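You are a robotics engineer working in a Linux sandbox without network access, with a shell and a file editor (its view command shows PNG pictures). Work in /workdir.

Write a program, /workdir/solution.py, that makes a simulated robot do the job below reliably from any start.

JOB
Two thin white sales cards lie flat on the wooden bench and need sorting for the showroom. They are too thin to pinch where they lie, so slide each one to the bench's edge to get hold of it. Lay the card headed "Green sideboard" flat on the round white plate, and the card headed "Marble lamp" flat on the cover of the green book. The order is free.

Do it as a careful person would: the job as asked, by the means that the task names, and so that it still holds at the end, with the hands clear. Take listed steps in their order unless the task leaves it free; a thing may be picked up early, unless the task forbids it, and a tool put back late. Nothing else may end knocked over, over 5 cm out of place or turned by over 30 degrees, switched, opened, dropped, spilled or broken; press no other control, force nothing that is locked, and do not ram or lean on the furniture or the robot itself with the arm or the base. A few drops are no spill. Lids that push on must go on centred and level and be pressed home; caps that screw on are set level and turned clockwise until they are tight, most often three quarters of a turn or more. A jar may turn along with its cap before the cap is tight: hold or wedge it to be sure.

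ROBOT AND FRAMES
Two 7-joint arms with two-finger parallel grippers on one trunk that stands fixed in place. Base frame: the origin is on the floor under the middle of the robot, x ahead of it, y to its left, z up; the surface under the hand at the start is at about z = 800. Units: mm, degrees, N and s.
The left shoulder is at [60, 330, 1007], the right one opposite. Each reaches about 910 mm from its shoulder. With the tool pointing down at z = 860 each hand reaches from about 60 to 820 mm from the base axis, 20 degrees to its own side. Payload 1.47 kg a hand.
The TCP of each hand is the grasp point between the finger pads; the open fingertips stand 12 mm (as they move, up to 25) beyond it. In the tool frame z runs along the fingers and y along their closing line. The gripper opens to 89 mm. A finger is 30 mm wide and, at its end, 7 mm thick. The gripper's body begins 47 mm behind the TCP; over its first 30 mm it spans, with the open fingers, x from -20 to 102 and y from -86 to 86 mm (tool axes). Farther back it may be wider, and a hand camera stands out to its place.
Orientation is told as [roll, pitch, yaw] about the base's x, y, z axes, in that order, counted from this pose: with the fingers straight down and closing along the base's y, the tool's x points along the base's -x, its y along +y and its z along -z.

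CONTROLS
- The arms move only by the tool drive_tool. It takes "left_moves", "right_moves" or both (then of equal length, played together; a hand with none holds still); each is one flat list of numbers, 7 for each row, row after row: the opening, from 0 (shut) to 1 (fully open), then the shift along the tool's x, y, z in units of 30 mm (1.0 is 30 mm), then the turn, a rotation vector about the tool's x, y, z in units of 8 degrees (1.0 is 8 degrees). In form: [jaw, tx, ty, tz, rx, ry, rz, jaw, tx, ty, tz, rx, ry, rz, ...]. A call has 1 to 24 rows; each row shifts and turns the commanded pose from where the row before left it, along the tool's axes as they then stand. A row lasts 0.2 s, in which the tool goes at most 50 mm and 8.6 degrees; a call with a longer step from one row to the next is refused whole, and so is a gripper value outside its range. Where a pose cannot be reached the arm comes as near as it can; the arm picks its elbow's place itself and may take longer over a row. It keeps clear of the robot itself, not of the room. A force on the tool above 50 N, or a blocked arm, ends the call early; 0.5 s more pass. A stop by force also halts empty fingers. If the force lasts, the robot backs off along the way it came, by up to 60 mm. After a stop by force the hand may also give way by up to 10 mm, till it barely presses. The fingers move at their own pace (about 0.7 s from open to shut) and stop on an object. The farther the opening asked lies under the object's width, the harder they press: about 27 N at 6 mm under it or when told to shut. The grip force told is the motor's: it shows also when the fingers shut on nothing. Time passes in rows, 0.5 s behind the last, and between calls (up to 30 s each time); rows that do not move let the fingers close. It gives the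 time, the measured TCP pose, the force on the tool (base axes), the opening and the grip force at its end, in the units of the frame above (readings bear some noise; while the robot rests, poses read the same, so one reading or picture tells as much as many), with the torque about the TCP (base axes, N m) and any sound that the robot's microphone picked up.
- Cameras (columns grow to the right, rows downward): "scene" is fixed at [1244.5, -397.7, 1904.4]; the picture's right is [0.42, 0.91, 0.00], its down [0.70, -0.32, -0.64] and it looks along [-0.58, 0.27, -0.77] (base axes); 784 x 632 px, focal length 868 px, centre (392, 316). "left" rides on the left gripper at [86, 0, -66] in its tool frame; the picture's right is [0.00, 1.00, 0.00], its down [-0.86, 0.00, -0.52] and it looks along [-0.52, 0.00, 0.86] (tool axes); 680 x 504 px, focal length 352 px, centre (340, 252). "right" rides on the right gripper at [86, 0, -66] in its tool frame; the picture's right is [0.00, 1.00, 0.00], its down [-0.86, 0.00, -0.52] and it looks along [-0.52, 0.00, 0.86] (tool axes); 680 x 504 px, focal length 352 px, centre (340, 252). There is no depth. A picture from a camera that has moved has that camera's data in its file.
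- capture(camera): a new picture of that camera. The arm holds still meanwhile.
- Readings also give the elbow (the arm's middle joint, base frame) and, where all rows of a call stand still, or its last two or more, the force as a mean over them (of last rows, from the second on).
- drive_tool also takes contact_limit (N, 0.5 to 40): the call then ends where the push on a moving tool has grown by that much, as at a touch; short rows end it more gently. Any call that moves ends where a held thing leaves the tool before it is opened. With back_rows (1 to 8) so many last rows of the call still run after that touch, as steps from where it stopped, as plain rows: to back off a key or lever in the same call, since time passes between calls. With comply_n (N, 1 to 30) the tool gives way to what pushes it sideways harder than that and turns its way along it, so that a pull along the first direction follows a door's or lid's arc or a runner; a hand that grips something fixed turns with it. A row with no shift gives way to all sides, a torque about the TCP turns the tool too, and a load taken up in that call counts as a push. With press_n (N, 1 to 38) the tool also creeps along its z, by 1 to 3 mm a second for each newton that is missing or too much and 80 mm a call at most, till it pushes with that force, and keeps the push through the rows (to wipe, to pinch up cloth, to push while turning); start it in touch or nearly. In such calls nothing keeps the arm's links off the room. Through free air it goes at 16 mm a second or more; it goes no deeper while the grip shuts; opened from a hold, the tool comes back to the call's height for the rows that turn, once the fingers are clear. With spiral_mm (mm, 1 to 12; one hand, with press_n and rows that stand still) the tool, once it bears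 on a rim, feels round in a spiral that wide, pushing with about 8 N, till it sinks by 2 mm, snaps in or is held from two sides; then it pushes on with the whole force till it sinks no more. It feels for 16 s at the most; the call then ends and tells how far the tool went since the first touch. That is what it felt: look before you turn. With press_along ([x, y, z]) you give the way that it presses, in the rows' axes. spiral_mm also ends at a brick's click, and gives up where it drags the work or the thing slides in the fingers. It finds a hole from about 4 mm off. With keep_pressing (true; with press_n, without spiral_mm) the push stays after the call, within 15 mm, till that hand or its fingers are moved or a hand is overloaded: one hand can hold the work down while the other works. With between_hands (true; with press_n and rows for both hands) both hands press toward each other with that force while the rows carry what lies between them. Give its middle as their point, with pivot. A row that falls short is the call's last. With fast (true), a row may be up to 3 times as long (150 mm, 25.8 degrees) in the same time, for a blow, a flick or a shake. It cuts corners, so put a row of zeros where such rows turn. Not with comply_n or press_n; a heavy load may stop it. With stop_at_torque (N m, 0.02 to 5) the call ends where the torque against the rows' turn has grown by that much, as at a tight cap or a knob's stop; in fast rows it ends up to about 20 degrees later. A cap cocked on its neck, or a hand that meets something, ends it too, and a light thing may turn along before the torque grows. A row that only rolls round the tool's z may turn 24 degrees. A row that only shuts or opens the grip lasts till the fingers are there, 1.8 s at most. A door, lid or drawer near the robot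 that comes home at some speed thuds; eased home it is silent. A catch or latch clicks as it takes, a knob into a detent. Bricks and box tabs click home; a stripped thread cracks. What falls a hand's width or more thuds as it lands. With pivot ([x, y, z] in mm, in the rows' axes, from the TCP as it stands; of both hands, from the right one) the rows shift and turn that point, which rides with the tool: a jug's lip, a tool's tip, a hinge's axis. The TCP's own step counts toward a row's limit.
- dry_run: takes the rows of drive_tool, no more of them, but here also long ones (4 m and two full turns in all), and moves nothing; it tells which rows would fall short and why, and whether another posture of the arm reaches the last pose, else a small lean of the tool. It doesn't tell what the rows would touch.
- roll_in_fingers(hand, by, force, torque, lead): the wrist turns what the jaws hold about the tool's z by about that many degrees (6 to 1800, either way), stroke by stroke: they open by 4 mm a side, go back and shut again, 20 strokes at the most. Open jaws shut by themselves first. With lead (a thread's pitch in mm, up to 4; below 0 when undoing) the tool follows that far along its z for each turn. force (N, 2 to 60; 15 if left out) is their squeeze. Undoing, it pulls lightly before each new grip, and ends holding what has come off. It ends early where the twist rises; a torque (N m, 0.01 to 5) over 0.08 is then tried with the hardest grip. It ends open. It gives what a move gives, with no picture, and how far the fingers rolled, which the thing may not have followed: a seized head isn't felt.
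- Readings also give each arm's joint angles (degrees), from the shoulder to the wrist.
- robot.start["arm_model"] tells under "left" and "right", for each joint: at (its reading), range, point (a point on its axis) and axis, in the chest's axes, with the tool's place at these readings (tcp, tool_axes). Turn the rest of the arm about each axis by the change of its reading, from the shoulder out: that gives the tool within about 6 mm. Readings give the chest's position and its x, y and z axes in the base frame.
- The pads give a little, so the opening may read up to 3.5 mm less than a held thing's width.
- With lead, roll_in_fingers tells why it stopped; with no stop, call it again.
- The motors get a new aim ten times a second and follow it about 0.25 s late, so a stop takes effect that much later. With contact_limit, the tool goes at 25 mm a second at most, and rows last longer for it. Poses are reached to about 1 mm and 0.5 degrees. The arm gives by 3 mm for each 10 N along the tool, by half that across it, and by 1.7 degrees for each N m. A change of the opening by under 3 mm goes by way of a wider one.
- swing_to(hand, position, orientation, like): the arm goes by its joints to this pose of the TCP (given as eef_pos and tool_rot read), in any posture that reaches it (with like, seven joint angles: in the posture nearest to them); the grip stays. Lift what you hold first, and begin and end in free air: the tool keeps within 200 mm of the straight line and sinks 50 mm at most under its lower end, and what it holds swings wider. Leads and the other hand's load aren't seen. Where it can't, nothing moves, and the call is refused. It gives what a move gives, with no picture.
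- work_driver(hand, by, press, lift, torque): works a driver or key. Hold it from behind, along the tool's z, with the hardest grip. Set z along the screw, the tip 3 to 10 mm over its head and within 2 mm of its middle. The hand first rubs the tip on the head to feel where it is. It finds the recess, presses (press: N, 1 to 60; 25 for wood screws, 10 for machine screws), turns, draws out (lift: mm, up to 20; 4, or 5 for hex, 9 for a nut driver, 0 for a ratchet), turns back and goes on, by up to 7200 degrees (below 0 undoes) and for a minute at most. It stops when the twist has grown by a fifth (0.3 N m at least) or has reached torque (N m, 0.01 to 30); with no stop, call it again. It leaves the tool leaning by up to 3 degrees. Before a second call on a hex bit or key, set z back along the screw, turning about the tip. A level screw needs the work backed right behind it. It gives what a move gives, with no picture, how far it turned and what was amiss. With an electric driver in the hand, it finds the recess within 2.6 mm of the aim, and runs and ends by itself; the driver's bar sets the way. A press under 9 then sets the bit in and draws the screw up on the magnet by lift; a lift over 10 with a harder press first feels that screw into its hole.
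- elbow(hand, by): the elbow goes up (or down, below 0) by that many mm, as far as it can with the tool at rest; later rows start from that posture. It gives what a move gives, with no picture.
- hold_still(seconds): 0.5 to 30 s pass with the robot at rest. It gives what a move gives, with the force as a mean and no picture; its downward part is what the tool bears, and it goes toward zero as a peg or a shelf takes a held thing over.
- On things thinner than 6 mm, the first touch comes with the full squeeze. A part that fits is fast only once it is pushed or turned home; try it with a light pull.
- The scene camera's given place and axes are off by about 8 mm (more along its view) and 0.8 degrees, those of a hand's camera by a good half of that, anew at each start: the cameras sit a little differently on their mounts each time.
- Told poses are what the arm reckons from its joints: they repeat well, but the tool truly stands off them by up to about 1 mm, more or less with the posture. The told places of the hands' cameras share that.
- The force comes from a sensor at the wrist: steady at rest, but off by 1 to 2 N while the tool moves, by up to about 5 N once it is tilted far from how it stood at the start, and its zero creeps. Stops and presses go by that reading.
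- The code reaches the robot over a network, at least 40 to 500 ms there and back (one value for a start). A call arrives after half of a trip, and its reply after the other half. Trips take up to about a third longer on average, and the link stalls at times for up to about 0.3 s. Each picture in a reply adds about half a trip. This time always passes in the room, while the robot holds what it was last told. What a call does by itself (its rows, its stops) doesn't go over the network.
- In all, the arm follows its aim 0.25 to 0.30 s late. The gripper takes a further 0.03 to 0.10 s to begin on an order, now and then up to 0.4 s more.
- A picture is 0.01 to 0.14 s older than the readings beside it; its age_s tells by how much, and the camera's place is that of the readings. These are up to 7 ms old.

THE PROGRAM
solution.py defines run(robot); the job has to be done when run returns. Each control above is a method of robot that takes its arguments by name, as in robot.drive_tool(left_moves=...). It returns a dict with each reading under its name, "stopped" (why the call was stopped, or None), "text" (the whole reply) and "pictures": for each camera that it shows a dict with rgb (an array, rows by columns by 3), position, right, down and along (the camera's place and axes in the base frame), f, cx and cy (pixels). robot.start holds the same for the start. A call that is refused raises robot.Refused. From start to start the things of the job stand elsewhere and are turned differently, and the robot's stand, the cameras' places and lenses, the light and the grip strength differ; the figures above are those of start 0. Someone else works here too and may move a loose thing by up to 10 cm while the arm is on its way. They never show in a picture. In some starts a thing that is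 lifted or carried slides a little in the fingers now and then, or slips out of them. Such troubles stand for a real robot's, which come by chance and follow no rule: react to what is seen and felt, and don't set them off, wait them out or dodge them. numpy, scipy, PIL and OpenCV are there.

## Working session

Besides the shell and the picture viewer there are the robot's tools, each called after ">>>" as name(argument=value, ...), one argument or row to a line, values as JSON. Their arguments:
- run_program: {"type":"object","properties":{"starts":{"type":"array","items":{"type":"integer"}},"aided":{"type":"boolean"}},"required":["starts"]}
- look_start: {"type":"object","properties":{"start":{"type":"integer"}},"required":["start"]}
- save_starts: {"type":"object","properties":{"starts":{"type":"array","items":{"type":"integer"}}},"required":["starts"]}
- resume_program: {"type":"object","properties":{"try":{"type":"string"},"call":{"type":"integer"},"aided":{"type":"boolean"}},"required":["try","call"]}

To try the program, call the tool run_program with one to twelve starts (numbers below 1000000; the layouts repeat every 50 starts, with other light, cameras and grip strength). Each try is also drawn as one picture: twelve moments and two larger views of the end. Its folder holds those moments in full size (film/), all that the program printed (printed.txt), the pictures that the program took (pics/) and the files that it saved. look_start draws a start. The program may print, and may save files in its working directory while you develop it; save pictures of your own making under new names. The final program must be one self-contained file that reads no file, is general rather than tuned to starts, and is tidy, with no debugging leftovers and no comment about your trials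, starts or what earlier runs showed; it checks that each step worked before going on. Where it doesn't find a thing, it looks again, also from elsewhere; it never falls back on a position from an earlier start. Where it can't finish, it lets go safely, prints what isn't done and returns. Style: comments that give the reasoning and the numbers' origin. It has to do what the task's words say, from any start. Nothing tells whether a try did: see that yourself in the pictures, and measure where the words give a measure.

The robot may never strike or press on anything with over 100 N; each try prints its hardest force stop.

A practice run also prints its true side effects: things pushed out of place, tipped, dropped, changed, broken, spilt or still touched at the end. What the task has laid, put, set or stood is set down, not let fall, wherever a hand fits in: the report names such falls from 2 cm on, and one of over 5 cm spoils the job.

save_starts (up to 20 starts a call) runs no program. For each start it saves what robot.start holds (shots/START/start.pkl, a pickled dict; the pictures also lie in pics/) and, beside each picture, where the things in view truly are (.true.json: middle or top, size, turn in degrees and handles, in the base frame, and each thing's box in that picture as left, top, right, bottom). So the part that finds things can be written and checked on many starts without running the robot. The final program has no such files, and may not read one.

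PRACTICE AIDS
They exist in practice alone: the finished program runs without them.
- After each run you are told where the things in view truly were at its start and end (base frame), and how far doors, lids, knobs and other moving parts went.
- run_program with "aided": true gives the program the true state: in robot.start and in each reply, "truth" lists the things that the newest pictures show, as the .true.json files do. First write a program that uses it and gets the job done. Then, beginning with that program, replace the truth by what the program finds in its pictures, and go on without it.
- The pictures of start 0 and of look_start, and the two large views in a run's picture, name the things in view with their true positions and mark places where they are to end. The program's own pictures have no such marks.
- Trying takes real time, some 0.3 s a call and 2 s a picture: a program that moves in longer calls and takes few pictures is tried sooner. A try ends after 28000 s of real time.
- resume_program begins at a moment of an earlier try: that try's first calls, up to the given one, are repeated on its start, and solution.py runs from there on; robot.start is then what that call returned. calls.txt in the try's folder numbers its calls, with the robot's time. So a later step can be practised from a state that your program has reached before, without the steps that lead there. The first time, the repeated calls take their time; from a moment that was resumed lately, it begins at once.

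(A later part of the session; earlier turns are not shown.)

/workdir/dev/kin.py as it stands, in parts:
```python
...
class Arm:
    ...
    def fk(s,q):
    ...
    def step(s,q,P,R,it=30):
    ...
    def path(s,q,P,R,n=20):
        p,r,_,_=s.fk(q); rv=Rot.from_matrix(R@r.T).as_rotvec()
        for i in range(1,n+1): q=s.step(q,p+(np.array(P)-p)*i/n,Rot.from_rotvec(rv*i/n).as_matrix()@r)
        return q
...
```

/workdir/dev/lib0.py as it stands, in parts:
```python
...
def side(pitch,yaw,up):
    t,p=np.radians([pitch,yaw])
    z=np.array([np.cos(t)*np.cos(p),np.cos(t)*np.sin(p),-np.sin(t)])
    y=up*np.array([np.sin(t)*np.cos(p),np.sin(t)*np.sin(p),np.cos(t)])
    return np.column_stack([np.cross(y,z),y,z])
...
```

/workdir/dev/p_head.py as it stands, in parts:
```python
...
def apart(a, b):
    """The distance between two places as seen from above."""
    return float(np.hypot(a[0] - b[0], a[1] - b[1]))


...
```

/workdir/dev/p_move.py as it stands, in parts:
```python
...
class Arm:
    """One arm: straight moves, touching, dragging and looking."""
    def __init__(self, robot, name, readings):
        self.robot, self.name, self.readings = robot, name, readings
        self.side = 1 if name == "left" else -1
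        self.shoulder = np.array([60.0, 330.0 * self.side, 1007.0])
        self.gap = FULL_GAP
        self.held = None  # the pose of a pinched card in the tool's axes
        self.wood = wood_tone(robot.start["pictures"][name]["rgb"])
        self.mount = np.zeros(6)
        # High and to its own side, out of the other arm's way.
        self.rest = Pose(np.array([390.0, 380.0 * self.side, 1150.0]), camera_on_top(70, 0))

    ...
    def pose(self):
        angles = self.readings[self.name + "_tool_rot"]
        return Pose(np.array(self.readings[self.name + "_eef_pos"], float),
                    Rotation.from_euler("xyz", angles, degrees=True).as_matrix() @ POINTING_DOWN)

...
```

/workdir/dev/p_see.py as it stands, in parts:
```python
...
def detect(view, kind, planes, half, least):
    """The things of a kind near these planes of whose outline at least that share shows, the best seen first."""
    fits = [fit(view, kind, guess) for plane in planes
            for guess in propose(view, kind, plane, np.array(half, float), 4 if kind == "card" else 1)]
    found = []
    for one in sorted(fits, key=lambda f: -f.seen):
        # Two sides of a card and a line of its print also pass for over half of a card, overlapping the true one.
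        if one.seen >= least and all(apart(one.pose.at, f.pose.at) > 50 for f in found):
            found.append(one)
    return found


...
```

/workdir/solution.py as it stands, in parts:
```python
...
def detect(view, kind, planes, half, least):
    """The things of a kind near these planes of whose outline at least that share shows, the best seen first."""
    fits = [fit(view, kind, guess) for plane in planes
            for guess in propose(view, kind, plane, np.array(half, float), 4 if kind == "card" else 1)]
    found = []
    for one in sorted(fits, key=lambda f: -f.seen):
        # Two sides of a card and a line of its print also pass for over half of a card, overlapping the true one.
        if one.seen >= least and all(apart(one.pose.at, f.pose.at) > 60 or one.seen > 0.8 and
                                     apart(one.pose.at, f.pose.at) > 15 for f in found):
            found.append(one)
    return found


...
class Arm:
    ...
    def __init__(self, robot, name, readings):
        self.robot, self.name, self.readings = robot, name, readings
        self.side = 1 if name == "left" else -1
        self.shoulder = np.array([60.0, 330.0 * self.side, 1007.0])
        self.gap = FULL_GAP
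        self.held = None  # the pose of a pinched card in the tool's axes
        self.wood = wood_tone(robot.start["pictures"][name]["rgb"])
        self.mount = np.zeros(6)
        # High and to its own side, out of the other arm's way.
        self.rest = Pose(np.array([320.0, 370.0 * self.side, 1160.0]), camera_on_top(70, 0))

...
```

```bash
                arm.shift(UP * 12, step=4)
                arm.shift(UP * 80)
                return
            if apart(arm.pose.at, card.at + offset) > 9:
                self.press_on(arm, card, offset, axes)
                continue
            pull = level(stops[0](card)[0] - card.at)
            pull *= min(1.0, 88 / np.linalg.norm(pull))
            parts = int(np.linalg.norm(pull) / 45) + 1
            for _ in range(parts):
                arm.drag(pull / parts, force)
            card = Pose(card.at + pull, card.axes)
        raise Trouble(f'"{name}" does not follow the fingertips')

    def slide_to_edge(self, name, bends, along):
        def at_brink(card):
            goal = self.brink(card, along)
            across, aside, _ = (goal - card.at) @ self.edge.axes
            return goal, -2 < across < 4 and abs(aside) < 9

        stops = [lambda card, bend=bend: (bend, apart(card.at, bend) < 8) for bend in bends]
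        self.slide(name, stops + [at_brink], self.edge.axes[:, 0] * PRESS_BEHIND)

    def slide_to(self, name, goal, within):
        self.slide(name, [lambda card: (goal, apart(card.at, goal) < within)], np.zeros(3), force=8.0)

    def free_place(self, name, near, axes):
        """The place on the front of the bench nearest to a point at which a card so turned has room."""
        rim = CARD_RIM @ axes[:, :2].T * [1, 1, 0]
        places = [self.edge.at + self.edge.axes @ (inward, y - self.edge.at[1], 0)
                  for inward in range(90, 330, 20) for y in range(-300, 401, 20)]
        return min(places, key=lambda p: apart(p, near) + 1000 * max(0.0, 20 - self.room(name, p + rim).min()))

    # ------------------------------------------------------------ pinching

    def pinch(self, name, arm):
        """Takes a card that stands out over the edge and lifts it over the bench."""
        card, watcher = self.things[name], self.other(arm)
        inward = self.edge.axes[:, 0]
        inside = (card.at - self.edge.at) @ inward
        on_edge = np.append((card.at - inward * inside)[:2], self.bench + 1)
        axes = arm.jaws_level(PINCH_PITCH, yaw_of(inward))
        # The lower finger goes down 9 mm short of the card, counting a band 8 mm wider than itself.
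        short = stands_out(card, -inward, FINGER_HALF_WIDTH + 8) - inside + 9
        ready = on_edge - inward * short - axes[:, 2] * TIP

        watcher.park()
        if arm.pose.at[2] > 1000:
            arm.move(Pose(on_edge + inward * 25 + UP * 130, camera_on_top(90, 0)))
        arm.gap = PINCH_GAP
        arm.move(Pose(on_edge - inward * 30 + UP * 130, axes), Pose(ready + UP * 60, axes))
        watcher.go_to_see(on_edge + inward * 70, 330, 80)
        arm.move(Pose(ready, axes), step=20)
        seen = detect(watcher.view(), "card", [card], (110, 110), 0.6)
        if not seen or apart(seen[0].pose.at, card.at) > 7:
            raise Trouble(f'"{name}" is no longer at the edge')

        # The lower fingertip feels for the bench's front; the upper one passes over the card.
        if not arm.move(Pose(ready + inward * (short + 8), axes), step=4, touch=3):
            raise Trouble("the lower finger did not find the bench's front")
        felt = (arm.pose.at + axes[:, 2] * TIP - on_edge) @ inward
        if felt < -8:
            raise Trouble("the fingers met something short of the bench")
        # Level with the middle of the pads, the card is hardly levered when they shut.
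        arm.move(Pose(ready + inward * (short + felt - 2) + UP * 2, axes))
        arm.set_gap(0.0)
        ahead, aside = (card.at + inward * felt - arm.pose.at) @ self.edge.axes[:, :2]
        tilt = turn(self.edge.axes[:, 1] * PINCH_PITCH)
        flat = turn(UP * yaw_of(card.axes[:, 0]))
        arm.held = Pose((tilt @ self.edge.axes @ (ahead, aside, 0)) @ axes, axes.T @ tilt @ flat)
        # Up past the edge, then in over the bench at once, so that a card that slips does not fall to the floor.
        at = arm.pose.at
        arm.move(Pose(at + UP * 16, axes), Pose(at + UP * 52 + inward * 45, axes), step=12)
        self.check_hold(name, arm, watcher.view())

    def check_hold(self, name, arm, view):
        """Measures how the card sits in the fingers."""
        at, axes = arm.pose
        expected = Pose(at + axes @ arm.held.at, axes @ arm.held.axes)
        normal = arm.face_up(axes)
        for card in detect(view, "card", [expected], (130, 130), 0.5):
            if abs((card.pose.at - at) @ normal) < 9 and card.pose.axes[:, 2] @ normal > np.cos(np.radians(7)):
                # It lies in the pads' plane; only its place and turn within that plane are taken from the picture.
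                middle = place(expected, view.on_plane(view.pixels(card.pose.at)[None], expected)[0])
                twist = yaw_of(card.pose.axes[:, 0] @ expected.axes)
                arm.held = Pose((middle - at) @ axes, arm.held.axes @ turn(UP * twist))
                return
        lying = self.lying_cards(view, expected.at, 260)
        if name in lying:
            arm.held, self.things[name] = None, lying[name].pose
            raise Trouble(f'"{name}" is not in the fingers')
        raise Trouble(f'"{name}" cannot be seen in the fingers')

    # ------------------------------------------------------------ laying down

    def ground(self, kind, point):
        """The height of the surface at a point of the plate, the book or the bench."""
        if kind == "plate":
            # The plate's bottom is 6 mm high and flat out to 66 mm; from there it rises evenly to the rim.
            return self.bench + np.interp(apart(point, self.things[kind].at), (66, 96), (6, TOP[kind]))
        return self.bench + TOP.get(kind, 0.0)

    def laying(self, arm, kind, middle, yaw):
        """The tool's poses that lay the held card with its middle at a point: far end down, then the release."""
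        rim = place(arm.held, CARD_RIM)
        far = rim[:, 2].max()
        near = rim[abs(rim[:, 0]) <= FINGER_HALF_WIDTH + 2, 2].min()  # the card's end that rests on the lower pad
        ahead = heading_to(yaw)
        height = self.bench + REST.get(kind, 0.0)
        far_end = (np.append(middle[:2], height) + ahead * (far - arm.held.at[2])
                   - arm.jaws_level(0, yaw)[:, 0] * arm.held.at[0])

        # As flat as it can be with the knuckle 5 mm clear of whatever is under it.
        for pitch in np.arange(14.0, RAMP_PITCH):
            axes = arm.jaws_level(pitch, yaw)
            down = Pose(far_end + UP - axes[:, 2] * far, axes)
            knuckle = down.at + axes[:, 2] * (TIP - KNUCKLE[0]) - arm.face_up(axes) * KNUCKLE[1]
            under = [TOP[k] for k in TOP if k == kind or outside_by(k, self.things[k], knuckle) < 45]
            if knuckle[2] > self.bench + max(under, default=0.0) + 5:
                break

        # The opened hand steepens and draws back so that the far end stays where it is while the near end
        # slides down the pad. The pad's lip is 5 mm over the fingertip's underside, which keeps 3 mm clear.
        axes = arm.jaws_level(RAMP_PITCH, yaw)
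        length = far - near
        last = far_end - ahead * (length + 12)
        lip = max(self.ground(kind, last + axes[:, 0] * s * FINGER_HALF_WIDTH) for s in (-1, 1))
        lip = max(lip, height) + 8 - height
        release = []
        for on_pad in (min(TIP - near, 18.0), -10.0):
            rise = lip + max(on_pad, 0) * np.sin(np.radians(RAMP_PITCH))
            near_end = far_end - ahead * (np.sqrt(length ** 2 - rise ** 2) - min(on_pad, 0)) + UP * rise
            release.append(Pose(near_end + axes[:, 2] * (max(on_pad, 0) - TIP) + arm.face_up(axes) * PINCH_GAP / 2, axes))
        return down, release

    def laying_yaws(self, arm, kind, middle):
        """The directions from which the hand may lay the card, the best first.

        Pointing 20 to 75 degrees outward of the line from its shoulder, the wrist neither straightens nor runs
        out of turn; beyond 45 degrees it would cross the other arm. On the book the card should lie lengthwise."""
        straight = arm.side * arm.bearing(middle)
        yaws = arm.side * np.arange(straight + 20, max(straight + 21, min(straight + 75, 46)), 3.0)

        def cost(yaw):
            awkward = abs(arm.side * yaw - straight - 35) / 10
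            if kind != "book":
                return awkward
            card = Pose(middle, arm.jaws_level(0, yaw) @ arm.held.axes)
            return awkward + max(outside_by(kind, self.things[kind], corners(card)).max(), -22)

        return sorted(yaws, key=cost)

    def hover(self, arm, kind, middle):
        """Carries the card to just above where it is to lie. Gives the direction chosen."""
        for yaw in self.laying_yaws(arm, kind, middle)[::2][:5]:
            down, release = self.laying(arm, kind, middle, yaw)
            # The card's far end and the knuckle pass 12 mm over the book, the tallest thing in the way.
            over = Pose(down.at + UP * (TOP["book"] + 12 - REST.get(kind, 0.0)), down.axes)
            if arm.can_reach(over, down, *release):
                arm.move(over, step=30, turn_step=5)
                return yaw
        raise Trouble(f"the {kind} is out of reach")

    def set_down(self, arm, kind, middle, yaw):
        down, release = self.laying(arm, kind, middle, yaw)
        arm.move(Pose(down.at + UP * max(8.0, arm.pose.at[2] - down.at[2] - 5), down.axes), step=15)
        arm.move(down, step=5, touch=4)
        arm.held = None
        arm.set_gap(PINCH_GAP)
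        arm.move(*release, step=4, turn_step=3)
        away = release[-1].at - heading_to(yaw) * 20
        arm.move(Pose(away + UP * 20, release[-1].axes), Pose(away + UP * 80, release[-1].axes), step=15)

    def lay(self, name, arm):
        """Lays the held card on its plate or book, once a look from above shows both where they were thought."""
        kind, watcher = JOBS[name], self.other(arm)
        for _ in range(5):
            target = self.things[kind]
            # With its camera 460 mm up, the watching hand's fingers are above the working hand's wrist.
            watcher.go_to_see(self.plane(target.at, 0).at, 460, 110)
            yaw = self.hover(arm, kind, target.at)
            before = self.laying(arm, kind, target.at, yaw)[0]
            view = watcher.view()
            self.check_hold(name, arm, view)
            target = self.find_place(view, kind, target.at, 260, 0.4)
            if not target:
                raise Trouble(f"the {kind} cannot be seen under the card")
            self.things[kind] = target
            if apart(self.laying(arm, kind, target.at, yaw)[0].at, before.at) < 12:
                self.set_down(arm, kind, target.at, yaw)
                return
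        raise Trouble(f'"{name}" and the {kind} do not stay in line')

    # ------------------------------------------------------------ the whole

    def withdraw(self):
        """Gets both hands clear from wherever they are; a card that is still held is set down on the bench."""
        for arm in sorted((self.left, self.right), key=lambda a: a.pose.at[2]):
            at, axes = arm.pose
            if at[2] < self.bench + 15 and abs(axes[2, 2]) < 0.4:  # at the edge, round a card
                arm.held = None
                arm.set_gap(PINCH_GAP)
                arm.drive(arm.rows([Pose(at - self.edge.axes[:, 0] * 50, axes)], 10, 8))
            if arm.held:
                self.other(arm).park()
                middle = self.free_place(self.carrying, self.edge.at * [1, 0, 1] + (130, 150 * arm.side, 0),
                                         arm.jaws_level(0, 0) @ arm.held.axes)
                self.set_down(arm, "bench", middle, self.hover(arm, "bench", middle))
                self.things[self.carrying] = Pose(middle, np.eye(3))
            at, axes = arm.pose
            if at[2] < self.bench + 120:
                arm.drive(arm.rows([Pose(at + UP * 10, axes), Pose(np.append(at[:2], self.bench + 130), axes)], 20, 8))
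        for arm in sorted((self.left, self.right), key=lambda a: -a.pose.at[2]):
            arm.park()

    def advance(self, names):
        """Does the next thing that one of these cards needs."""
        for name in names:
            if not self.lies_on_bench(name):
                card, kind = self.things[name], JOBS[name]
                if outside_by(kind, self.things[kind], card.at) < -15 and self.nudges[name] < 3:
                    self.nudges[name] += 1
                    self.slide_to(name, self.things[kind].at, 4)
                else:
                    self.slide_to(name, self.free_place(name, card.at, card.axes), 10)
                return
        routes = {name: route for name in names if (route := self.route(name))}
        if not routes:
            raise Trouble("no card has a free way to the edge")
        name = min(routes, key=lambda name: routes[name][0])
        self.carrying, self.nudges[name] = name, 0
        self.slide_to_edge(name, *routes[name][1:])
        arm = self.carrier(name)
        self.pinch(name, arm)
        try:
            self.lay(name, arm)
        finally:
            at, axes = arm.pose
            self.things[name] = Pose(at + level(axes[:, 2]) * 60, np.eye(3))  # where to look for it first

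    def work(self):
        """Gives the headings of the cards that could not be laid."""
        to_do, troubles = list(JOBS), 0
        for _ in range(20):
            try:
                self.withdraw()
                self.survey()
                if len(self.calibrated) < 2 and any(self.lies_on_bench(name) for name in JOBS):
                    for arm in (self.left, self.right):
                        if arm not in self.calibrated:
                            self.calibrate(arm)
                    self.survey()
                to_do = [name for name in JOBS if not self.is_laid(name)]
                if not to_do:
                    break
                self.advance(to_do)
            except (Trouble, self.robot.Refused) as trouble:
                print("Looking again:", trouble)
                troubles += 1
                if troubles >= 10:
                    break
        return to_do


def run(robot):
    job = Job(robot)
    not_laid = job.work()
    try:
        job.withdraw()
    except (Trouble, robot.Refused) as trouble:
        print("The hands could not be parked:", trouble)
    for name, kind in JOBS.items():
        print(f'NOT DONE: "{name}" is not on the {kind}.' if name in not_laid else f'"{name}" lies on the {kind}.')
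E
cat > dev/p_dbg.py <<'E'


# ================= development logging (not part of the final program)
import pickle as _pk, functools as _ft
np.set_printoptions(precision=1, suppress=True)
_NM={'Green sideboard':'sideboard sales card','Marble lamp':'lamp sales card','book':'dark linen book','plate':'side plate'}
_T={}; _LOG=[]
class _Spy:
    def __init__(s,r): s._r=r; s.start=r.start; s.Refused=r.Refused; s.n=0
    def __getattr__(s,k):
        f=getattr(s._r,k)
        def g(**kw):
            s.n+=1
            r=f(**kw)
            for t in r.get('truth') or []: _T[t['name']]=t
            if k=='capture': _LOG.append((s.n,kw['camera'],dict(_T),{a.name:a.mount.copy() for a in (_J[0].left,_J[0].right)}))
            elif k=='dry_run':
                if 'every row' not in r['text']: print(f'    [{s.n}] dry:',r['text'][:170])
            else:
                h=kw.get('hand') or ('left' if 'left_moves' in kw else 'right')
                print(f"    [{s.n}] t={r['time_s']} {k[:5]} {h[0]} {r[h+'_eef_pos']} F={r[h+'_wrist_force']} w={r[h+'_width']} q={np.round(r[h+'_joint angles']).astype(int).tolist()} {(r['stopped'] or '')[:100]}")
            return r
        return g
def _cmp(name,pose):
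    t=_T.get(_NM[name]); y=yaw_of(pose.axes[:,0])
    if not t: return f"{name[:5]} {pose.at} y{y:.0f} t{tilt_of(pose):.1f}"
    c=np.array(t['centre']); c[2]=t['foot_top_z'][1] if name in TOP else c[2]
    return f"{name[:5]} {pose.at} err {pose.at-c}"+('' if name=='plate' else f" yerr {(y-t['yaw']+90)%180-90:.1f} tilt {tilt_of(pose):.1f}/{t['tilt']}")
_J=[]
def _wrap(name,after):
    f=getattr(Job,name)
    @_ft.wraps(f)
    def g(self,*a,**k):
        print(f'> {name}',*[x if isinstance(x,(str,int,float)) else getattr(x,'name','') for x in a])
        r=f(self,*a,**k)
        if after: print('= '+name,after(self,a,r))
        return r
    setattr(Job,name,g)
_wrap('survey',lambda s,a,r:' | '.join(_cmp(k,v) for k,v in s.things.items())+f' | edge {s.edge.at} {yaw_of(s.edge.axes[:,0]):.1f}')
_wrap('calibrate',lambda s,a,r:f'{a[0].mount.round(2).tolist()} bench {s.bench:.1f}')
_wrap('slide',lambda s,a,r:_cmp(a[0],s.things[a[0]])+f' edge {s.edge.at}')
_wrap('check_hold',lambda s,a,r:f'held {a[1].held.at} '+_cmp(a[0],Pose(a[1].pose.at+a[1].pose.axes@a[1].held.at,a[1].pose.axes@a[1].held.axes)))
_wrap('hover',lambda s,a,r:f'yaw {r:.0f}')
_wrap('set_down',lambda s,a,r:_cmp(a[1],s.things[a[1]]) if a[1] in TOP else '')
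_wrap('pinch',None); _wrap('withdraw',None)
_init=Job.__init__
def _i(self,r): _J.append(self); _init(self,r)
Job.__init__=_i
_run=run
def run(robot):
    try: _run(_Spy(robot))
    finally: _pk.dump(_LOG,open('log.pkl','wb'))
    print('\n'.join(['.'*100]*0))
E
cat > dev/build.sh <<'E'
#!/bin/bash
# build.sh [dbg [extra]] : assemble solution.py
cd /workdir; cat dev/p_head.py dev/p_see.py dev/p_move.py dev/p_job.py > solution.py
[ -n "$1" ] && cat dev/p_dbg.py >> solution.py
[ -n "$2" ] && cat dev/$2 >> solution.py
python3 -c "import ast;ast.parse(open('solution.py').read())"
E
chmod +x dev/build.sh; dev/build.sh dbg
python3 - <<'E'
import sys; sys.path.insert(0,'dev')
import kin, numpy as np
from lib0 import side
ns={}; exec(open('solution.py').read(),ns)
for h,sg in (('left',1),('right',-1)):
    a=kin.Arm(h); print(a.step(ns['REST_JOINTS'],np.array([320,370*sg,1160.]),ns['camera_on_top'](70,0),100).round())
    print(np.abs(ns['camera_on_top'](8,10)@ns['turn'](ns['UP']*90*sg)-side(8,10,-sg)).max())
E
```

```text
1 l M+ s1.00 [-0.2 -4.6 -4.8] t1 | G+ s1.00 [ 0.2 -5.8 -5.2] t1 | M? s0.80 [-12. 11.3 19.1] t4 | p s1.00 [-4.6 -5.8] 
1 r M+ s1.00 [ 2.9 -3.3 7.8] t2 | b s0.97 [ 7.9 -3.1] y-0 | p s0.51 [ 5. -0.1] 
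3 l G+ s1.00 [3.8 3.6 9.9] t1 | b s0.83 [12.3 1.7] y0 | p s0.94 [-8.4 1.5] 
3 r M+ s1.00 [-0.3 1.9 5.5] t1 | b s0.84 [3.6 1.6] y-0 
5 l G+ s1.00 [-10.7 -0.9 10.5] t1 | M+ s0.74 [-11.4 0.4 7.6] t0 | p s1.00 [-19.8 -5. ] 
5 r M+ s1.00 [-2.6 0.2 3. ] t2 | G? s0.83 [-2.9 -1.9 1.5] t1 | b s0.94 [3.6 0.9] y0 
7 l G+ s1.00 [-1.5 -3.1 -0.1] t1 | M? s0.73 [-3.5 -0.4 0.6] t0 | p s0.93 [-4.9 -4.7] 
7 r M+ s1.00 [-1.4 4.6 -8.3] t2 
10 l M+ s0.83 [-0.6 2.3 9.6] t0 | G+ s0.70 [ 0.1 -1.7 7.3] t0 | p s0.90 [-9.1 -0.1] 
10 r M+ s1.00 [-9.9 -3.9 8.7] t1 | b s0.99 [-3.3 -3.7] y0 
11 l G+ s1.00 [3.3 2.3 4.7] t2 | b s0.54 [ 9. -1.3] y1 | p s0.78 [5.8 3.9] 
11 r M+ s1.00 [-1.4 -0.1 0.4] t2 | b s1.00 [ 3.9 -0.3] y0 
12 l M+ s1.00 [ 0.8 0.5 -6.2] t0 | G+ s1.00 [ 1.5 -0.4 -7. ] t1 | p s0.68 [-4.9 -3. ] 
12 r M+ s1.00 [-8.4 -0.9 5.7] t1 | b s0.99 [-3. 2.2] y-0 
13 l G+ s1.00 [ 5.3 -0.8 -4.9] t1 | b s0.63 [12.2 -7.2] y-0 | p s0.84 [ 2.2 -4.2] 
13 r M+ s1.00 [-2.7 -5. 5.7] t2 | G+ s0.98 [-2.4 -6.8 1.8] t0 | b s0.86 [ 1. -4.2] y-0 
[ 29. -60. -17. 132. -21.  88.  16.]
2.198836820935957e-16
[ 29. -60. -17. 132. -21.  88.  16.]
2.198836820935957e-16
```

```bash
cd /workdir; python3 - <<'E'
s=open('dev/p_see.py').read()
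s=s.replace('''        if one.seen >= least and all(apart(one.pose.at, f.pose.at) > 60 or one.seen > 0.8 and
                                     apart(one.pose.at, f.pose.at) > 15 for f in found):''','''        if one.seen >= least and all(apart(one.pose.at, f.pose.at) > 50 for f in found):''')
open('dev/p_see.py','w').write(s)
s=open('dev/p_move.py').read()
s=s.replace("[320.0, 370.0 * self.side, 1160.0]","[390.0, 380.0 * self.side, 1150.0]")
open('dev/p_move.py','w').write(s)
import sys; sys.path.insert(0,'dev')
import kin, numpy as np
ns={}; exec(open('dev/p_head.py').read()+open('dev/p_see.py').read()+s,ns)
a=kin.Arm('left')
for q0 in ([30,-45,-20,118,-15,85,25],[45,-45,-35,118,-25,85,25]):
    q=a.step(q0,np.array([390,380,1150.]),ns['camera_on_top'](70,0),100); print(q.round(),a.fk(q)[3][3].round())
    for edge in (270,370):
      for y in (105,122,88,-90,-120):
        q1=a.path(q,[edge+100,y,1000],ns['camera_on_top'](80,0))
        q1=a.path(q1,[edge+22,y,825],ns['camera_on_top'](90,0))
        q1=a.path(q1,[edge+22,y,917],ns['camera_on_top'](90,0))
        R=kin.side(8,0,-1)
        q2=a.path(q1,[edge-30,y,931],R); q3=a.path(q2,[edge-82,y,864],R); q4=a.path(q3,[edge-82,y,804],R)
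        print('  ',edge,y,q2.round().astype(int),q3.round().astype(int),q4.round().astype(int),a.fk(q4)[3][3].round())
E
```

```text
[ 32. -49. -24. 128. -22.  78.  13.] [ -90.  447. 1236.]
   270 105 [ 57 -23  50 169 -65  74  59] [ 57  15  59 160 -67  98  84] [ 65  35  46 154 -75 106  97] [ 111.  134. 1225.]
   270 122 [ 58 -30  51 173 -61  71  56] [ 52  14  64 162 -65  98  85] [ 63  36  48 156 -74 106  99] [ 117.  133. 1223.]
   270 88 [ 57 -18  48 166 -68  78  61] [ 60  16  54 157 -69  99  82] [ 67  35  43 152 -75 105  94] [ 105.  134. 1226.]
   270 -90 [ 77  17  23 131 -82  93  58] [ 83  30  24 126 -79  99  67] [ 85  41  22 122 -81  99  73] [  62.  102. 1198.]
   270 -120 [ 80  21  19 125 -83  94  56] [ 86  33  21 120 -80  99  64] [ 87  43  19 116 -81  98  70] [  55.   94. 1188.]
   370 105 [ 53 -17  24 169 -96  70  64] [ 59   5  33 165 -88  85  80] [ 61  26  28 159 -93  94  92] [ 121.  171. 1251.]
   370 122 [ 50 -21  25 172 -97  68  64] [ 56   3  36 168 -87  84  81] [ 58  25  31 162 -94  95  93] [ 126.  175. 1252.]
   370 88 [ 55 -13  23 165 -96  73  64] [ 61   7  30 162 -88  86  79] [ 63  26  26 157 -93  93  90] [ 116.  168. 1250.]
   370 -90 [ 79  16   5 131 -92  81  57] [ 83  26   8 129 -88  86  66] [ 84  37   7 125 -89  87  72] [  76.  114. 1211.]
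   370 -120 [ 82  20   2 125 -91  81  55] [ 86  30   5 123 -87  86  63] [ 87  40   5 119 -88  85  69] [  70.  103. 1200.]
[ 44. -53. -29. 127. -30.  83.  21.] [ -72.  492. 1219.]
   270 105 [ 74 -18  33 169 -69  81  62] [ 77   9  39 160 -65  93  81] [ 80  29  33 155 -71  96  94] [  64.  149. 1243.]
   270 122 [ 74 -23  34 172 -66  80  60] [ 75   8  42 163 -63  92  82] [ 78  29  35 157 -70  97  96] [  67.  150. 1244.]
   270 88 [ 74 -13  30 165 -71  83  63] [ 79  11  36 158 -66  93  80] [ 81  29  30 152 -72  96  92] [  62.  147. 1242.]
   270 -90 [ 91  16   8 131 -80  90  58] [ 95  28  11 126 -75  94  66] [ 96  38  10 122 -77  93  72] [  28.  109. 1204.]
   270 -120 [ 93  20   5 125 -80  89  56] [ 98  32   8 120 -76  93  63] [ 98  41   7 116 -77  92  69] [  22.  101. 1193.]
   370 105 [ 69 -16   8 169 -98  75  63] [ 76   4  15 166 -87  84  80] [ 77  23  14 159 -91  87  92] [  85.  170. 1257.]
   370 122 [ 67 -19   9 172 -98  73  63] [ 74   2  18 169 -87  83  81] [ 74  22  16 162 -91  88  94] [  89.  173. 1258.]
   370 88 [ 71 -12   6 165 -97  76  64] [ 78   6  13 162 -87  84  79] [ 79  24  12 157 -90  87  90] [  82.  167. 1255.]
   370 -90 [ 94  16 -12 131 -90  77  57] [ 98  26  -8 129 -84  80  65] [ 98  37  -7 126 -84  79  72] [  37.  114. 1211.]
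   370 -120 [ 97  21 -14 125 -88  76  55] [101  30 -10 123 -83  79  62] [100  40 -10 120 -83  78  68] [  30.  104. 1199.]
```

```bash
cd /workdir && ls dev runs && cat dev/build.sh && cat dev/p_head.py
```

```text
dev:
a.jpg
build.sh
e1.py
e2.py
e3.py
e4.py
e5.py
e6.py
e7.py
geo.py
k2.py
kin.py
lib0.py
m1.jpg
m2.jpg
mont.py
p_dbg.py
p_head.py
p_job.py
p_move.py
p_see.py
sheet.py
summ.py
t_see.py

runs:
002_start0
003_start0
004_start0
005_start0
006_start0
007_start9
008_start1
#!/bin/bash
# build.sh [dbg [extra]] : assemble solution.py
cd /workdir; cat dev/p_head.py dev/p_see.py dev/p_move.py dev/p_job.py > solution.py
[ -n "$1" ] && cat dev/p_dbg.py >> solution.py
[ -n "$2" ] && cat dev/$2 >> solution.py
python3 -c "import ast;ast.parse(open('solution.py').read())"
"""Sort two sales cards: slide each to the bench's edge, pinch it there and lay it on its place.

For each card:
  1. The shut fingertips press on it and drag it till about 30 mm of it stand out over the edge.
  2. The hand turns nearly level, feels for the bench's front with its lower finger and pinches the card.
  3. The other hand's camera watches from above (a hand's own camera sees a held card edge-on) and
     measures the card in the fingers and the plate or book under it.
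  4. The card's far end is set down first; the near end then slides down the lower finger.
After each card, and after any trouble, everything is looked for anew and the next step chosen from that.

Units: mm, degrees, N; base frame unless said otherwise.
"""
from collections import namedtuple

import cv2
import numpy as np
from scipy.optimize import least_squares
from scipy.spatial.transform import Rotation

JOBS = {"Green sideboard": "plate", "Marble lamp": "book"}

# The things' sizes, measured in the pictures.
BENCH_Z = 800.0                      # as the task gives it; refined by sight and by touch
CARD = np.array([63.5, 38.0])        # half sizes: a 5 x 3 inch card
CARD_BORDER = CARD - 3.8             # the dark line printed round its face
BOOK = np.array([100.0, 70.0])       # half sizes of the cover
PLATE_RADIUS = 99.0
TOP = {"book": 28.0, "plate": 20.0}  # the cover and the rim over the bench
REST = {"book": 28.0, "plate": 9.5}  # a laid card over the bench; on the plate its corners lie on the slope

UP = np.array([0.0, 0.0, 1.0])

# A place and three axes (the columns). A card's axes: along its length, across it, out of its face.
Pose = namedtuple("Pose", "at axes")


class Trouble(Exception):
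    """A step did not work; the hands withdraw and everything is looked for again."""


def turn(rotation_vector):
    return Rotation.from_rotvec(rotation_vector, degrees=True).as_matrix()


def heading_to(yaw):
    """The level unit vector at this angle from the base's x."""
    return turn(UP * yaw)[:, 0]


def yaw_of(vector):
    return float(np.degrees(np.arctan2(vector[1], vector[0])))


def tilt_of(pose):
    return float(np.degrees(np.arccos(min(1.0, abs(pose.axes[2, 2])))))


def level(vector):
    return np.array([vector[0], vector[1], 0.0])


def apart(a, b):
    """The distance between two places as seen from above."""
    return float(np.hypot(a[0] - b[0], a[1] - b[1]))


def place(pose, points):
    """Points given in a pose's own plane, in the base frame."""
    return pose.at + points @ pose.axes[:, :2].T


def rectangle(half, spacing):
    """Points along a rectangle's sides, clear of its corners, and their outward normals."""
    points, normals = [], []
    for normal in np.array([(1.0, 0.0), (0.0, 1.0), (-1.0, 0.0), (0.0, -1.0)]):
        along = np.array([-normal[1], normal[0]])
        reach = abs(along @ half) - 3
        for step in np.linspace(-reach, reach, int(2 * reach / spacing) + 1):
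            points.append(normal * half + along * step)
            normals.append(normal)
    return np.array(points), np.array(normals)


def corners(pose, half=CARD):
    return place(pose, half * np.array([(1, 1), (-1, 1), (-1, -1), (1, -1)]))
```

```bash
cd /workdir && cat dev/p_see.py
```

```text
# ---------------------------------------------------------------- seeing

ROUND = np.array([heading_to(angle)[:2] for angle in range(0, 360, 3)])
OUTLINES = {"card": rectangle(CARD_BORDER, 2.0), "book": rectangle(BOOK, 4.0),
            "plate": (ROUND * PLATE_RADIUS, ROUND)}

# A fitted outline: its pose, the share of it that was seen, and where (pixels; indices into the outline).
Fit = namedtuple("Fit", "pose seen pixels index")


def tones(rgb):
    """Per pixel, in logarithms: red over blue, green over both, brightness.

    A colour cast only adds a constant to these and shade only changes the last."""
    r, g, b = cv2.split(np.log(cv2.GaussianBlur(rgb.astype(np.float32), (0, 0), 0.8) + 4))
    return np.dstack([r - b, g - (r + b) / 2, (r + g + b) / 3])


def wood_tone(rgb):
    """The bench's tones, from a picture in which it makes up most of the brighter half."""
    values = tones(rgb).reshape(-1, 3)
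    return np.median(values[values[:, 2] > np.median(values[:, 2])], axis=0)


def ramp(value, zero, one):
    return np.clip((value - zero) / (one - zero), 0, 1).astype(np.float32)


class View:
    """A picture from a hand's camera, sorted into wood, white and green."""

    def __init__(self, picture, wood, mount):
        self.focal, self.centre = picture["f"], np.array([picture["cx"], picture["cy"]])
        self.told = Pose(np.array(picture["position"], float),
                         np.column_stack([picture["right"], picture["down"], picture["along"]]))
        self.mount = mount
        self.grey = picture["rgb"].astype(np.float32).mean(axis=2)
        # Against the bench, white measures (-0.36, -0.06, +0.3) and the book's cloth (-0.27, +0.03, -0.35);
        # the bench itself stays within 0.07 in the first and falls to -0.6 in shade. The limits lie between.
        warmth, greenness, light = cv2.split(tones(picture["rgb"]) - wood.astype(np.float32))
        self.wood = ramp(warmth, -0.24, -0.08) * ramp(light, -1.1, -0.8)
        self.white = ramp(warmth, -0.12, -0.24) * ramp(greenness, 0.0, -0.03) * ramp(light, -0.7, -0.4)
        self.green = ramp(warmth, -0.08, -0.2) * ramp(greenness, -0.035, -0.005) * ramp(light, -1.2, -0.9)

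    def camera(self, mount=None):
        """Where the camera is: as told, put right by its mount's error (a shift and a turn in its own axes)."""
        mount = self.mount if mount is None else mount
        return Pose(self.told.at + self.told.axes @ mount[:3], self.told.axes @ turn(mount[3:]))

    def pixels(self, points):
        camera = self.camera()
        local = (points - camera.at) @ camera.axes
        return self.centre + self.focal * local[..., :2] / np.maximum(local[..., 2:], 1.0)

    def on_plane(self, pixels, pose, mount=None):
        """Where the rays through these pixels meet a pose's plane, in that plane's own coordinates."""
        camera = self.camera(mount)
        rays = np.column_stack([(pixels - self.centre) / self.focal, np.ones(len(pixels))])
        rays = rays @ camera.axes.T @ pose.axes
        eye = (camera.at - pose.at) @ pose.axes
        return eye[:2] - rays[:, :2] * eye[2] / rays[:, 2:]

    def sample(self, layer, pixels):
        """A layer's values at these pixels; 0 outside the picture."""
        return cv2.remap(layer, pixels.astype(np.float32), None, cv2.INTER_LINEAR)

    def smooth_grey(self, point, blur):
        """The grey picture, blurred by so many mm as measured at a point."""
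        sigma = blur * self.focal / np.linalg.norm(point - self.camera().at)
        return cv2.GaussianBlur(self.grey, (0, 0), max(sigma, 0.3))


def grid(pose, half, step):
    """A grid on a pose's plane: its rows follow the pose's second axis, its columns the first."""
    first, second = np.meshgrid(np.arange(-half[0], half[0], step), np.arange(-half[1], half[1], step))
    return place(pose, np.dstack([first, second]))


def ink_map(grey, size):
    """How much darker than the paper round them the strokes thinner than so many cells are."""
    paper = cv2.morphologyEx(grey, cv2.MORPH_CLOSE, np.ones((size, size), np.uint8))
    return (paper - grey) / (paper + 10)


def propose(view, kind, plane, half, most):
    """The likeliest rough poses of a thing in a plane, by sliding its outline over the rectified picture."""
    cell = 2.0
    if kind == "card":
        # The printed border shows on any ground, the white plate included. It is a faint line
        # (6 % of contrast with the softest lens), so it is picked out at twice the resolution.
        fine = view.pixels(grid(plane, half, cell / 2))
        paper = cv2.morphologyEx(view.sample(view.white, fine), cv2.MORPH_CLOSE, np.ones((5, 5), np.uint8))
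        ink = ramp(ink_map(view.sample(view.smooth_grey(plane.at, 0.4), fine), 5), 0.025, 0.07) * paper
        ink = cv2.GaussianBlur(cv2.dilate(ink, np.ones((3, 3), np.uint8)), (0, 0), 1.2)
        layers = [(ink[::2, ::2], 0.0), ((paper * (1 - ink))[::2, ::2], -19.0)]
    else:
        pixels = view.pixels(grid(plane, half, cell))
        # Beside the book's cover the pale edges of its pages may show.
        inside, outside = (view.green, view.wood + view.white) if kind == "book" else (view.white, view.wood)
        layers = [(view.sample(inside, pixels), -6.0), (view.sample(outside, pixels), 7.0)]
    points, normals = OUTLINES[kind]
    radius = int(np.linalg.norm(points, axis=1).max() / cell) + 6
    best = np.zeros(layers[0][0].shape, np.float32)
    best_yaw = np.zeros_like(best)
    for yaw in [0] if kind == "plate" else range(0, 180, 4):
        score = np.ones_like(best)
        for layer, offset in layers:
            cells = np.rint((points + offset * normals) @ turn(UP * yaw)[:2, :2].T / cell).astype(int) + radius
            stencil = np.zeros((2 * radius + 1, 2 * radius + 1), np.float32)
            np.add.at(stencil, (cells[:, 1], cells[:, 0]), 1 / len(cells))
            score *= cv2.filter2D(layer, -1, stencil, borderType=cv2.BORDER_CONSTANT)
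        best_yaw[score > best] = yaw
        best = np.maximum(best, score)
    poses = []
    while len(poses) < most and best.max() > 0.15:  # 0.15: some 40 % of the outline fit both layers
        row, column = np.unravel_index(best.argmax(), best.shape)
        at = place(plane, np.array([column, row]) * cell - half)
        poses.append(Pose(at, plane.axes @ turn(UP * best_yaw[row, column])))
        cv2.circle(best, (int(column), int(row)), 12, 0, -1)
    return poses


def outline(view, kind, pose):
    """A thing's outline in its own plane. Where a side of the book faces the camera, it is that side's foot."""
    points, normals = OUTLINES[kind]
    if kind == "book":
        eye = (view.camera().at - pose.at) @ pose.axes
        facing = ((eye[:2] - points) * normals).sum(axis=1, keepdims=True) > 0
        points = points + facing * (eye[:2] - points) * TOP["book"] / (eye[2] + TOP["book"])
    return points, normals


def trace(view, kind, pose, reach):
    """Looks across the expected outline, so far to each side, for the true one. Gives pixels and indices."""
    points, normals = outline(view, kind, pose)
    step = 0.25
    gap = int((1.9 if kind == "card" else 3.0) / step)  # the paper beside the line; the two sides of an edge
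    offsets = np.arange(-reach - gap * step, reach + (gap + 0.5) * step, step)
    pixels = view.pixels(place(pose, points[:, None] + offsets[None, :, None] * normals[:, None]))
    inner, middle, outer = slice(None, -2 * gap), slice(gap, -gap), slice(2 * gap, None)
    if kind == "card":
        grey = cv2.blur(view.sample(view.smooth_grey(pose.at, 0.25), pixels), (1, 3))  # joins a dotted line
        white = view.sample(view.white, pixels)
        paper = np.minimum(grey[:, inner], grey[:, outer])
        response = (paper - grey[:, middle]) / (paper + 10) * np.minimum(white[:, inner], white[:, outer])
        least = 0.02
    else:
        wood = view.sample(view.wood, pixels)
        inside = view.sample(view.green + view.white if kind == "book" else view.white, pixels)
        change = cv2.blur(wood, (gap, 1))
        response = np.minimum(inside[:, inner], wood[:, outer]) * (change[:, outer] - change[:, inner])
        response = cv2.blur(response, (2 * gap + 1, 1))
        least = 0.3
    index = np.flatnonzero(response.max(axis=1) > least)
    return pixels[index, response[index].argmax(axis=1) + gap], index


def moved(pose, change):
    """A pose shifted and turned in its own axes."""
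    return Pose(pose.at + pose.axes @ change[:3], pose.axes @ turn(change[3:]))


def misfit(view, kind, pose, pixels, index, mount=None):
    """How far traced points lie outside the outline of a thing at this pose."""
    points, normals = outline(view, kind, pose)
    return ((view.on_plane(pixels, pose, mount) - points[index]) * normals[index]).sum(axis=1)


def fit(view, kind, guess):
    """Refines a rough pose. A card may also rise and tilt; the plate and the book stand on the bench."""
    freedom = np.array([30, 30, 8, 4, 4, 20] if kind == "card" else [30, 30, 1, 0.02, 0.02, 20])
    change = np.zeros(6)
    for reach in (5.0, 3.0, 1.5) if kind == "card" else (22.0, 12.0, 6.0, 4.0):
        pixels, index = trace(view, kind, moved(guess, change), reach)
        if len(index) < 20:
            return Fit(guess, 0.0, pixels, index)
        change = least_squares(
            lambda c: np.r_[misfit(view, kind, moved(guess, c), pixels, index), 0.3 * c / freedom],
            change, loss="cauchy", f_scale=reach / 4, max_nfev=15).x
    pose = moved(guess, change)
    good = abs(misfit(view, kind, pose, pixels, index)) < (0.8 if kind == "card" else 3.0)
    return Fit(pose, good.sum() / len(OUTLINES[kind][0]), pixels[good], index[good])


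def detect(view, kind, planes, half, least):
    """The things of a kind near these planes of whose outline at least that share shows, the best seen first."""
    fits = [fit(view, kind, guess) for plane in planes
            for guess in propose(view, kind, plane, np.array(half, float), 4 if kind == "card" else 1)]
    found = []
    for one in sorted(fits, key=lambda f: -f.seen):
        # Two sides of a card and a line of its print also pass for over half of a card, overlapping the true one.
        if one.seen >= least and all(apart(one.pose.at, f.pose.at) > 50 for f in found):
            found.append(one)
    return found


def word_shape(ink):
    """A line of print cut to its bounds and brought to a standard size and contrast."""
    rows = np.flatnonzero(np.sort(ink, axis=1)[:, -4] > 0.35)
    columns = np.flatnonzero(ink.max(axis=0) > 0.35)
    if len(rows) < 8 or len(columns) < 40:
        return None
    line = cv2.resize(ink[rows[0]:rows[-1] + 1, columns[0]:columns[-1] + 1], (120, 16), interpolation=cv2.INTER_AREA)
    line = cv2.GaussianBlur(line, (0, 0), 1.0)
    return (line - line.mean()) / line.std()


def typeset(text):
    page = np.zeros((90, 40 * len(text)), np.uint8)
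    cv2.putText(page, text, (10, 60), cv2.FONT_HERSHEY_COMPLEX, 1.6, 255, 3)
    return word_shape(page.astype(np.float32) / 255)


def likeness(seen, wanted):
    """How alike two lines of print are, 1 at best; letters may shift a little, as they do between typefaces."""
    cost = ((seen[:, :, None] - wanted[:, None, :]) ** 2).mean(axis=0)
    size = len(cost)
    total = np.full((size + 1, size + 1), np.inf)
    total[0, 0] = 0
    for i in range(size):
        for j in range(max(0, i - 5), min(size, i + 6)):
            total[i + 1, j + 1] = cost[i, j] + min(total[i, j], total[i, j + 1] + 0.3, total[i + 1, j] + 0.3)
    return 1 - total[-1, -1] / size / 2


def read_heading(view, pose):
    """Which of the job's headings the card bears, or None where neither stands out."""
    scores = dict.fromkeys(JOBS, 0.0)
    for end_up in (0, 180):
        # The heading fills the band from 2 to 16 mm inside the border along one long side.
        axes = pose.axes @ turn(UP * end_up)
        band = Pose(pose.at + axes[:, 1] * (CARD_BORDER[1] - 9), axes)
        grey = view.sample(view.smooth_grey(pose.at, 0.2), view.pixels(grid(band, (CARD_BORDER[0] - 4, 7.2), 0.4)))
        ink = ink_map(grey[::-1], 15)
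        shape = word_shape(ink / max(np.percentile(ink, 98), 0.05))
        if shape is not None:
            for name in JOBS:
                scores[name] = max(scores[name], likeness(shape, typeset(name)))
    second, first = sorted(JOBS, key=scores.get)
    return first if scores[first] > 0.6 and scores[first] > scores[second] + 0.08 else None


def find_edge(view, around, half):
    """The bench's front edge as a pose (first axis into the bench, second along the edge), or None.

    It is the straight line at which the wood begins as seen from the robot. The camera has to be over
    the bench; from farther back the wood would begin at the lower side of the bench's front."""
    points = grid(around, half, 0.5)[::6]
    pixels = view.pixels(points)
    wood = cv2.erode((view.sample(view.wood, pixels) > 0.5).astype(np.uint8), np.ones((1, 9), np.uint8), anchor=(0, 0))
    shown = view.sample(np.ones_like(view.wood), pixels) > 0.99
    rows, first = np.arange(len(points)), wood.argmax(axis=1)
    usable = (first > 16) & shown[rows, first - 16] & (view.sample(view.white, pixels)[rows, first - 6] < 0.5)
    x, y = points[rows, first][usable, :2].T
    if len(x) < 20:
        return None
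    # Of the lines within 10 degrees of the base's y, the one with the most points; fingers give slanted ones.
    slopes = np.tan(np.radians(np.arange(-10, 10.1, 0.5)))
    offsets = x - slopes[:, None] * y
    near = abs(offsets[:, :, None] - offsets[:, None, :]) < 1.8
    inliers = near[np.unravel_index(near.sum(axis=2).argmax(), offsets.shape)]
    if inliers.sum() < 20 or np.ptp(y[inliers]) < 0.5 * half[1]:
        return None
    slope, offset = np.polyfit(y[inliers], x[inliers], 1)
    middle = y[inliers].mean()
    edge = Pose(np.array([offset + slope * middle, middle, around.at[2]]), turn(-UP * np.degrees(np.arctan(slope))))
    return edge if (view.camera().at - edge.at) @ edge.axes[:, 0] > 0 else None


def solve_mount(sightings):
    """The error of a camera's mount and the card's pose, from (view, fit) pairs of one card lying flat.

    Gives None where the views disagree, as they do when the card was moved between them."""
    card = sightings[0][1].pose
    card = Pose(card.at, turn(UP * yaw_of(card.axes[:, 0])))

    def card_at(unknowns):
        return moved(card, np.r_[unknowns[6:9], 0, 0, unknowns[9]])

    def errors(unknowns):
        # The card looks the same turned end for end, so each fit keeps its own numbering of the outline.
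        flat = card_at(unknowns)
        return np.concatenate([
            misfit(view, "card", moved(flat, np.r_[np.zeros(5), 180 * (f.pose.axes[:, 0] @ card.axes[:, 0] < 0)]),
                   f.pixels, f.index, unknowns[:6]) for view, f in sightings])

    # The task gives the size of the error: about 4.5 mm and 0.45 degrees.
    usual = np.array([4.5, 4.5, 4.5, 0.45, 0.45, 0.45])
    unknowns = least_squares(lambda u: np.r_[errors(u), 2 * u[:6] / usual], np.zeros(10)).x
    if np.sqrt(np.mean(errors(unknowns) ** 2)) > 0.8:
        return None
    return unknowns[:6], card_at(unknowns)
```

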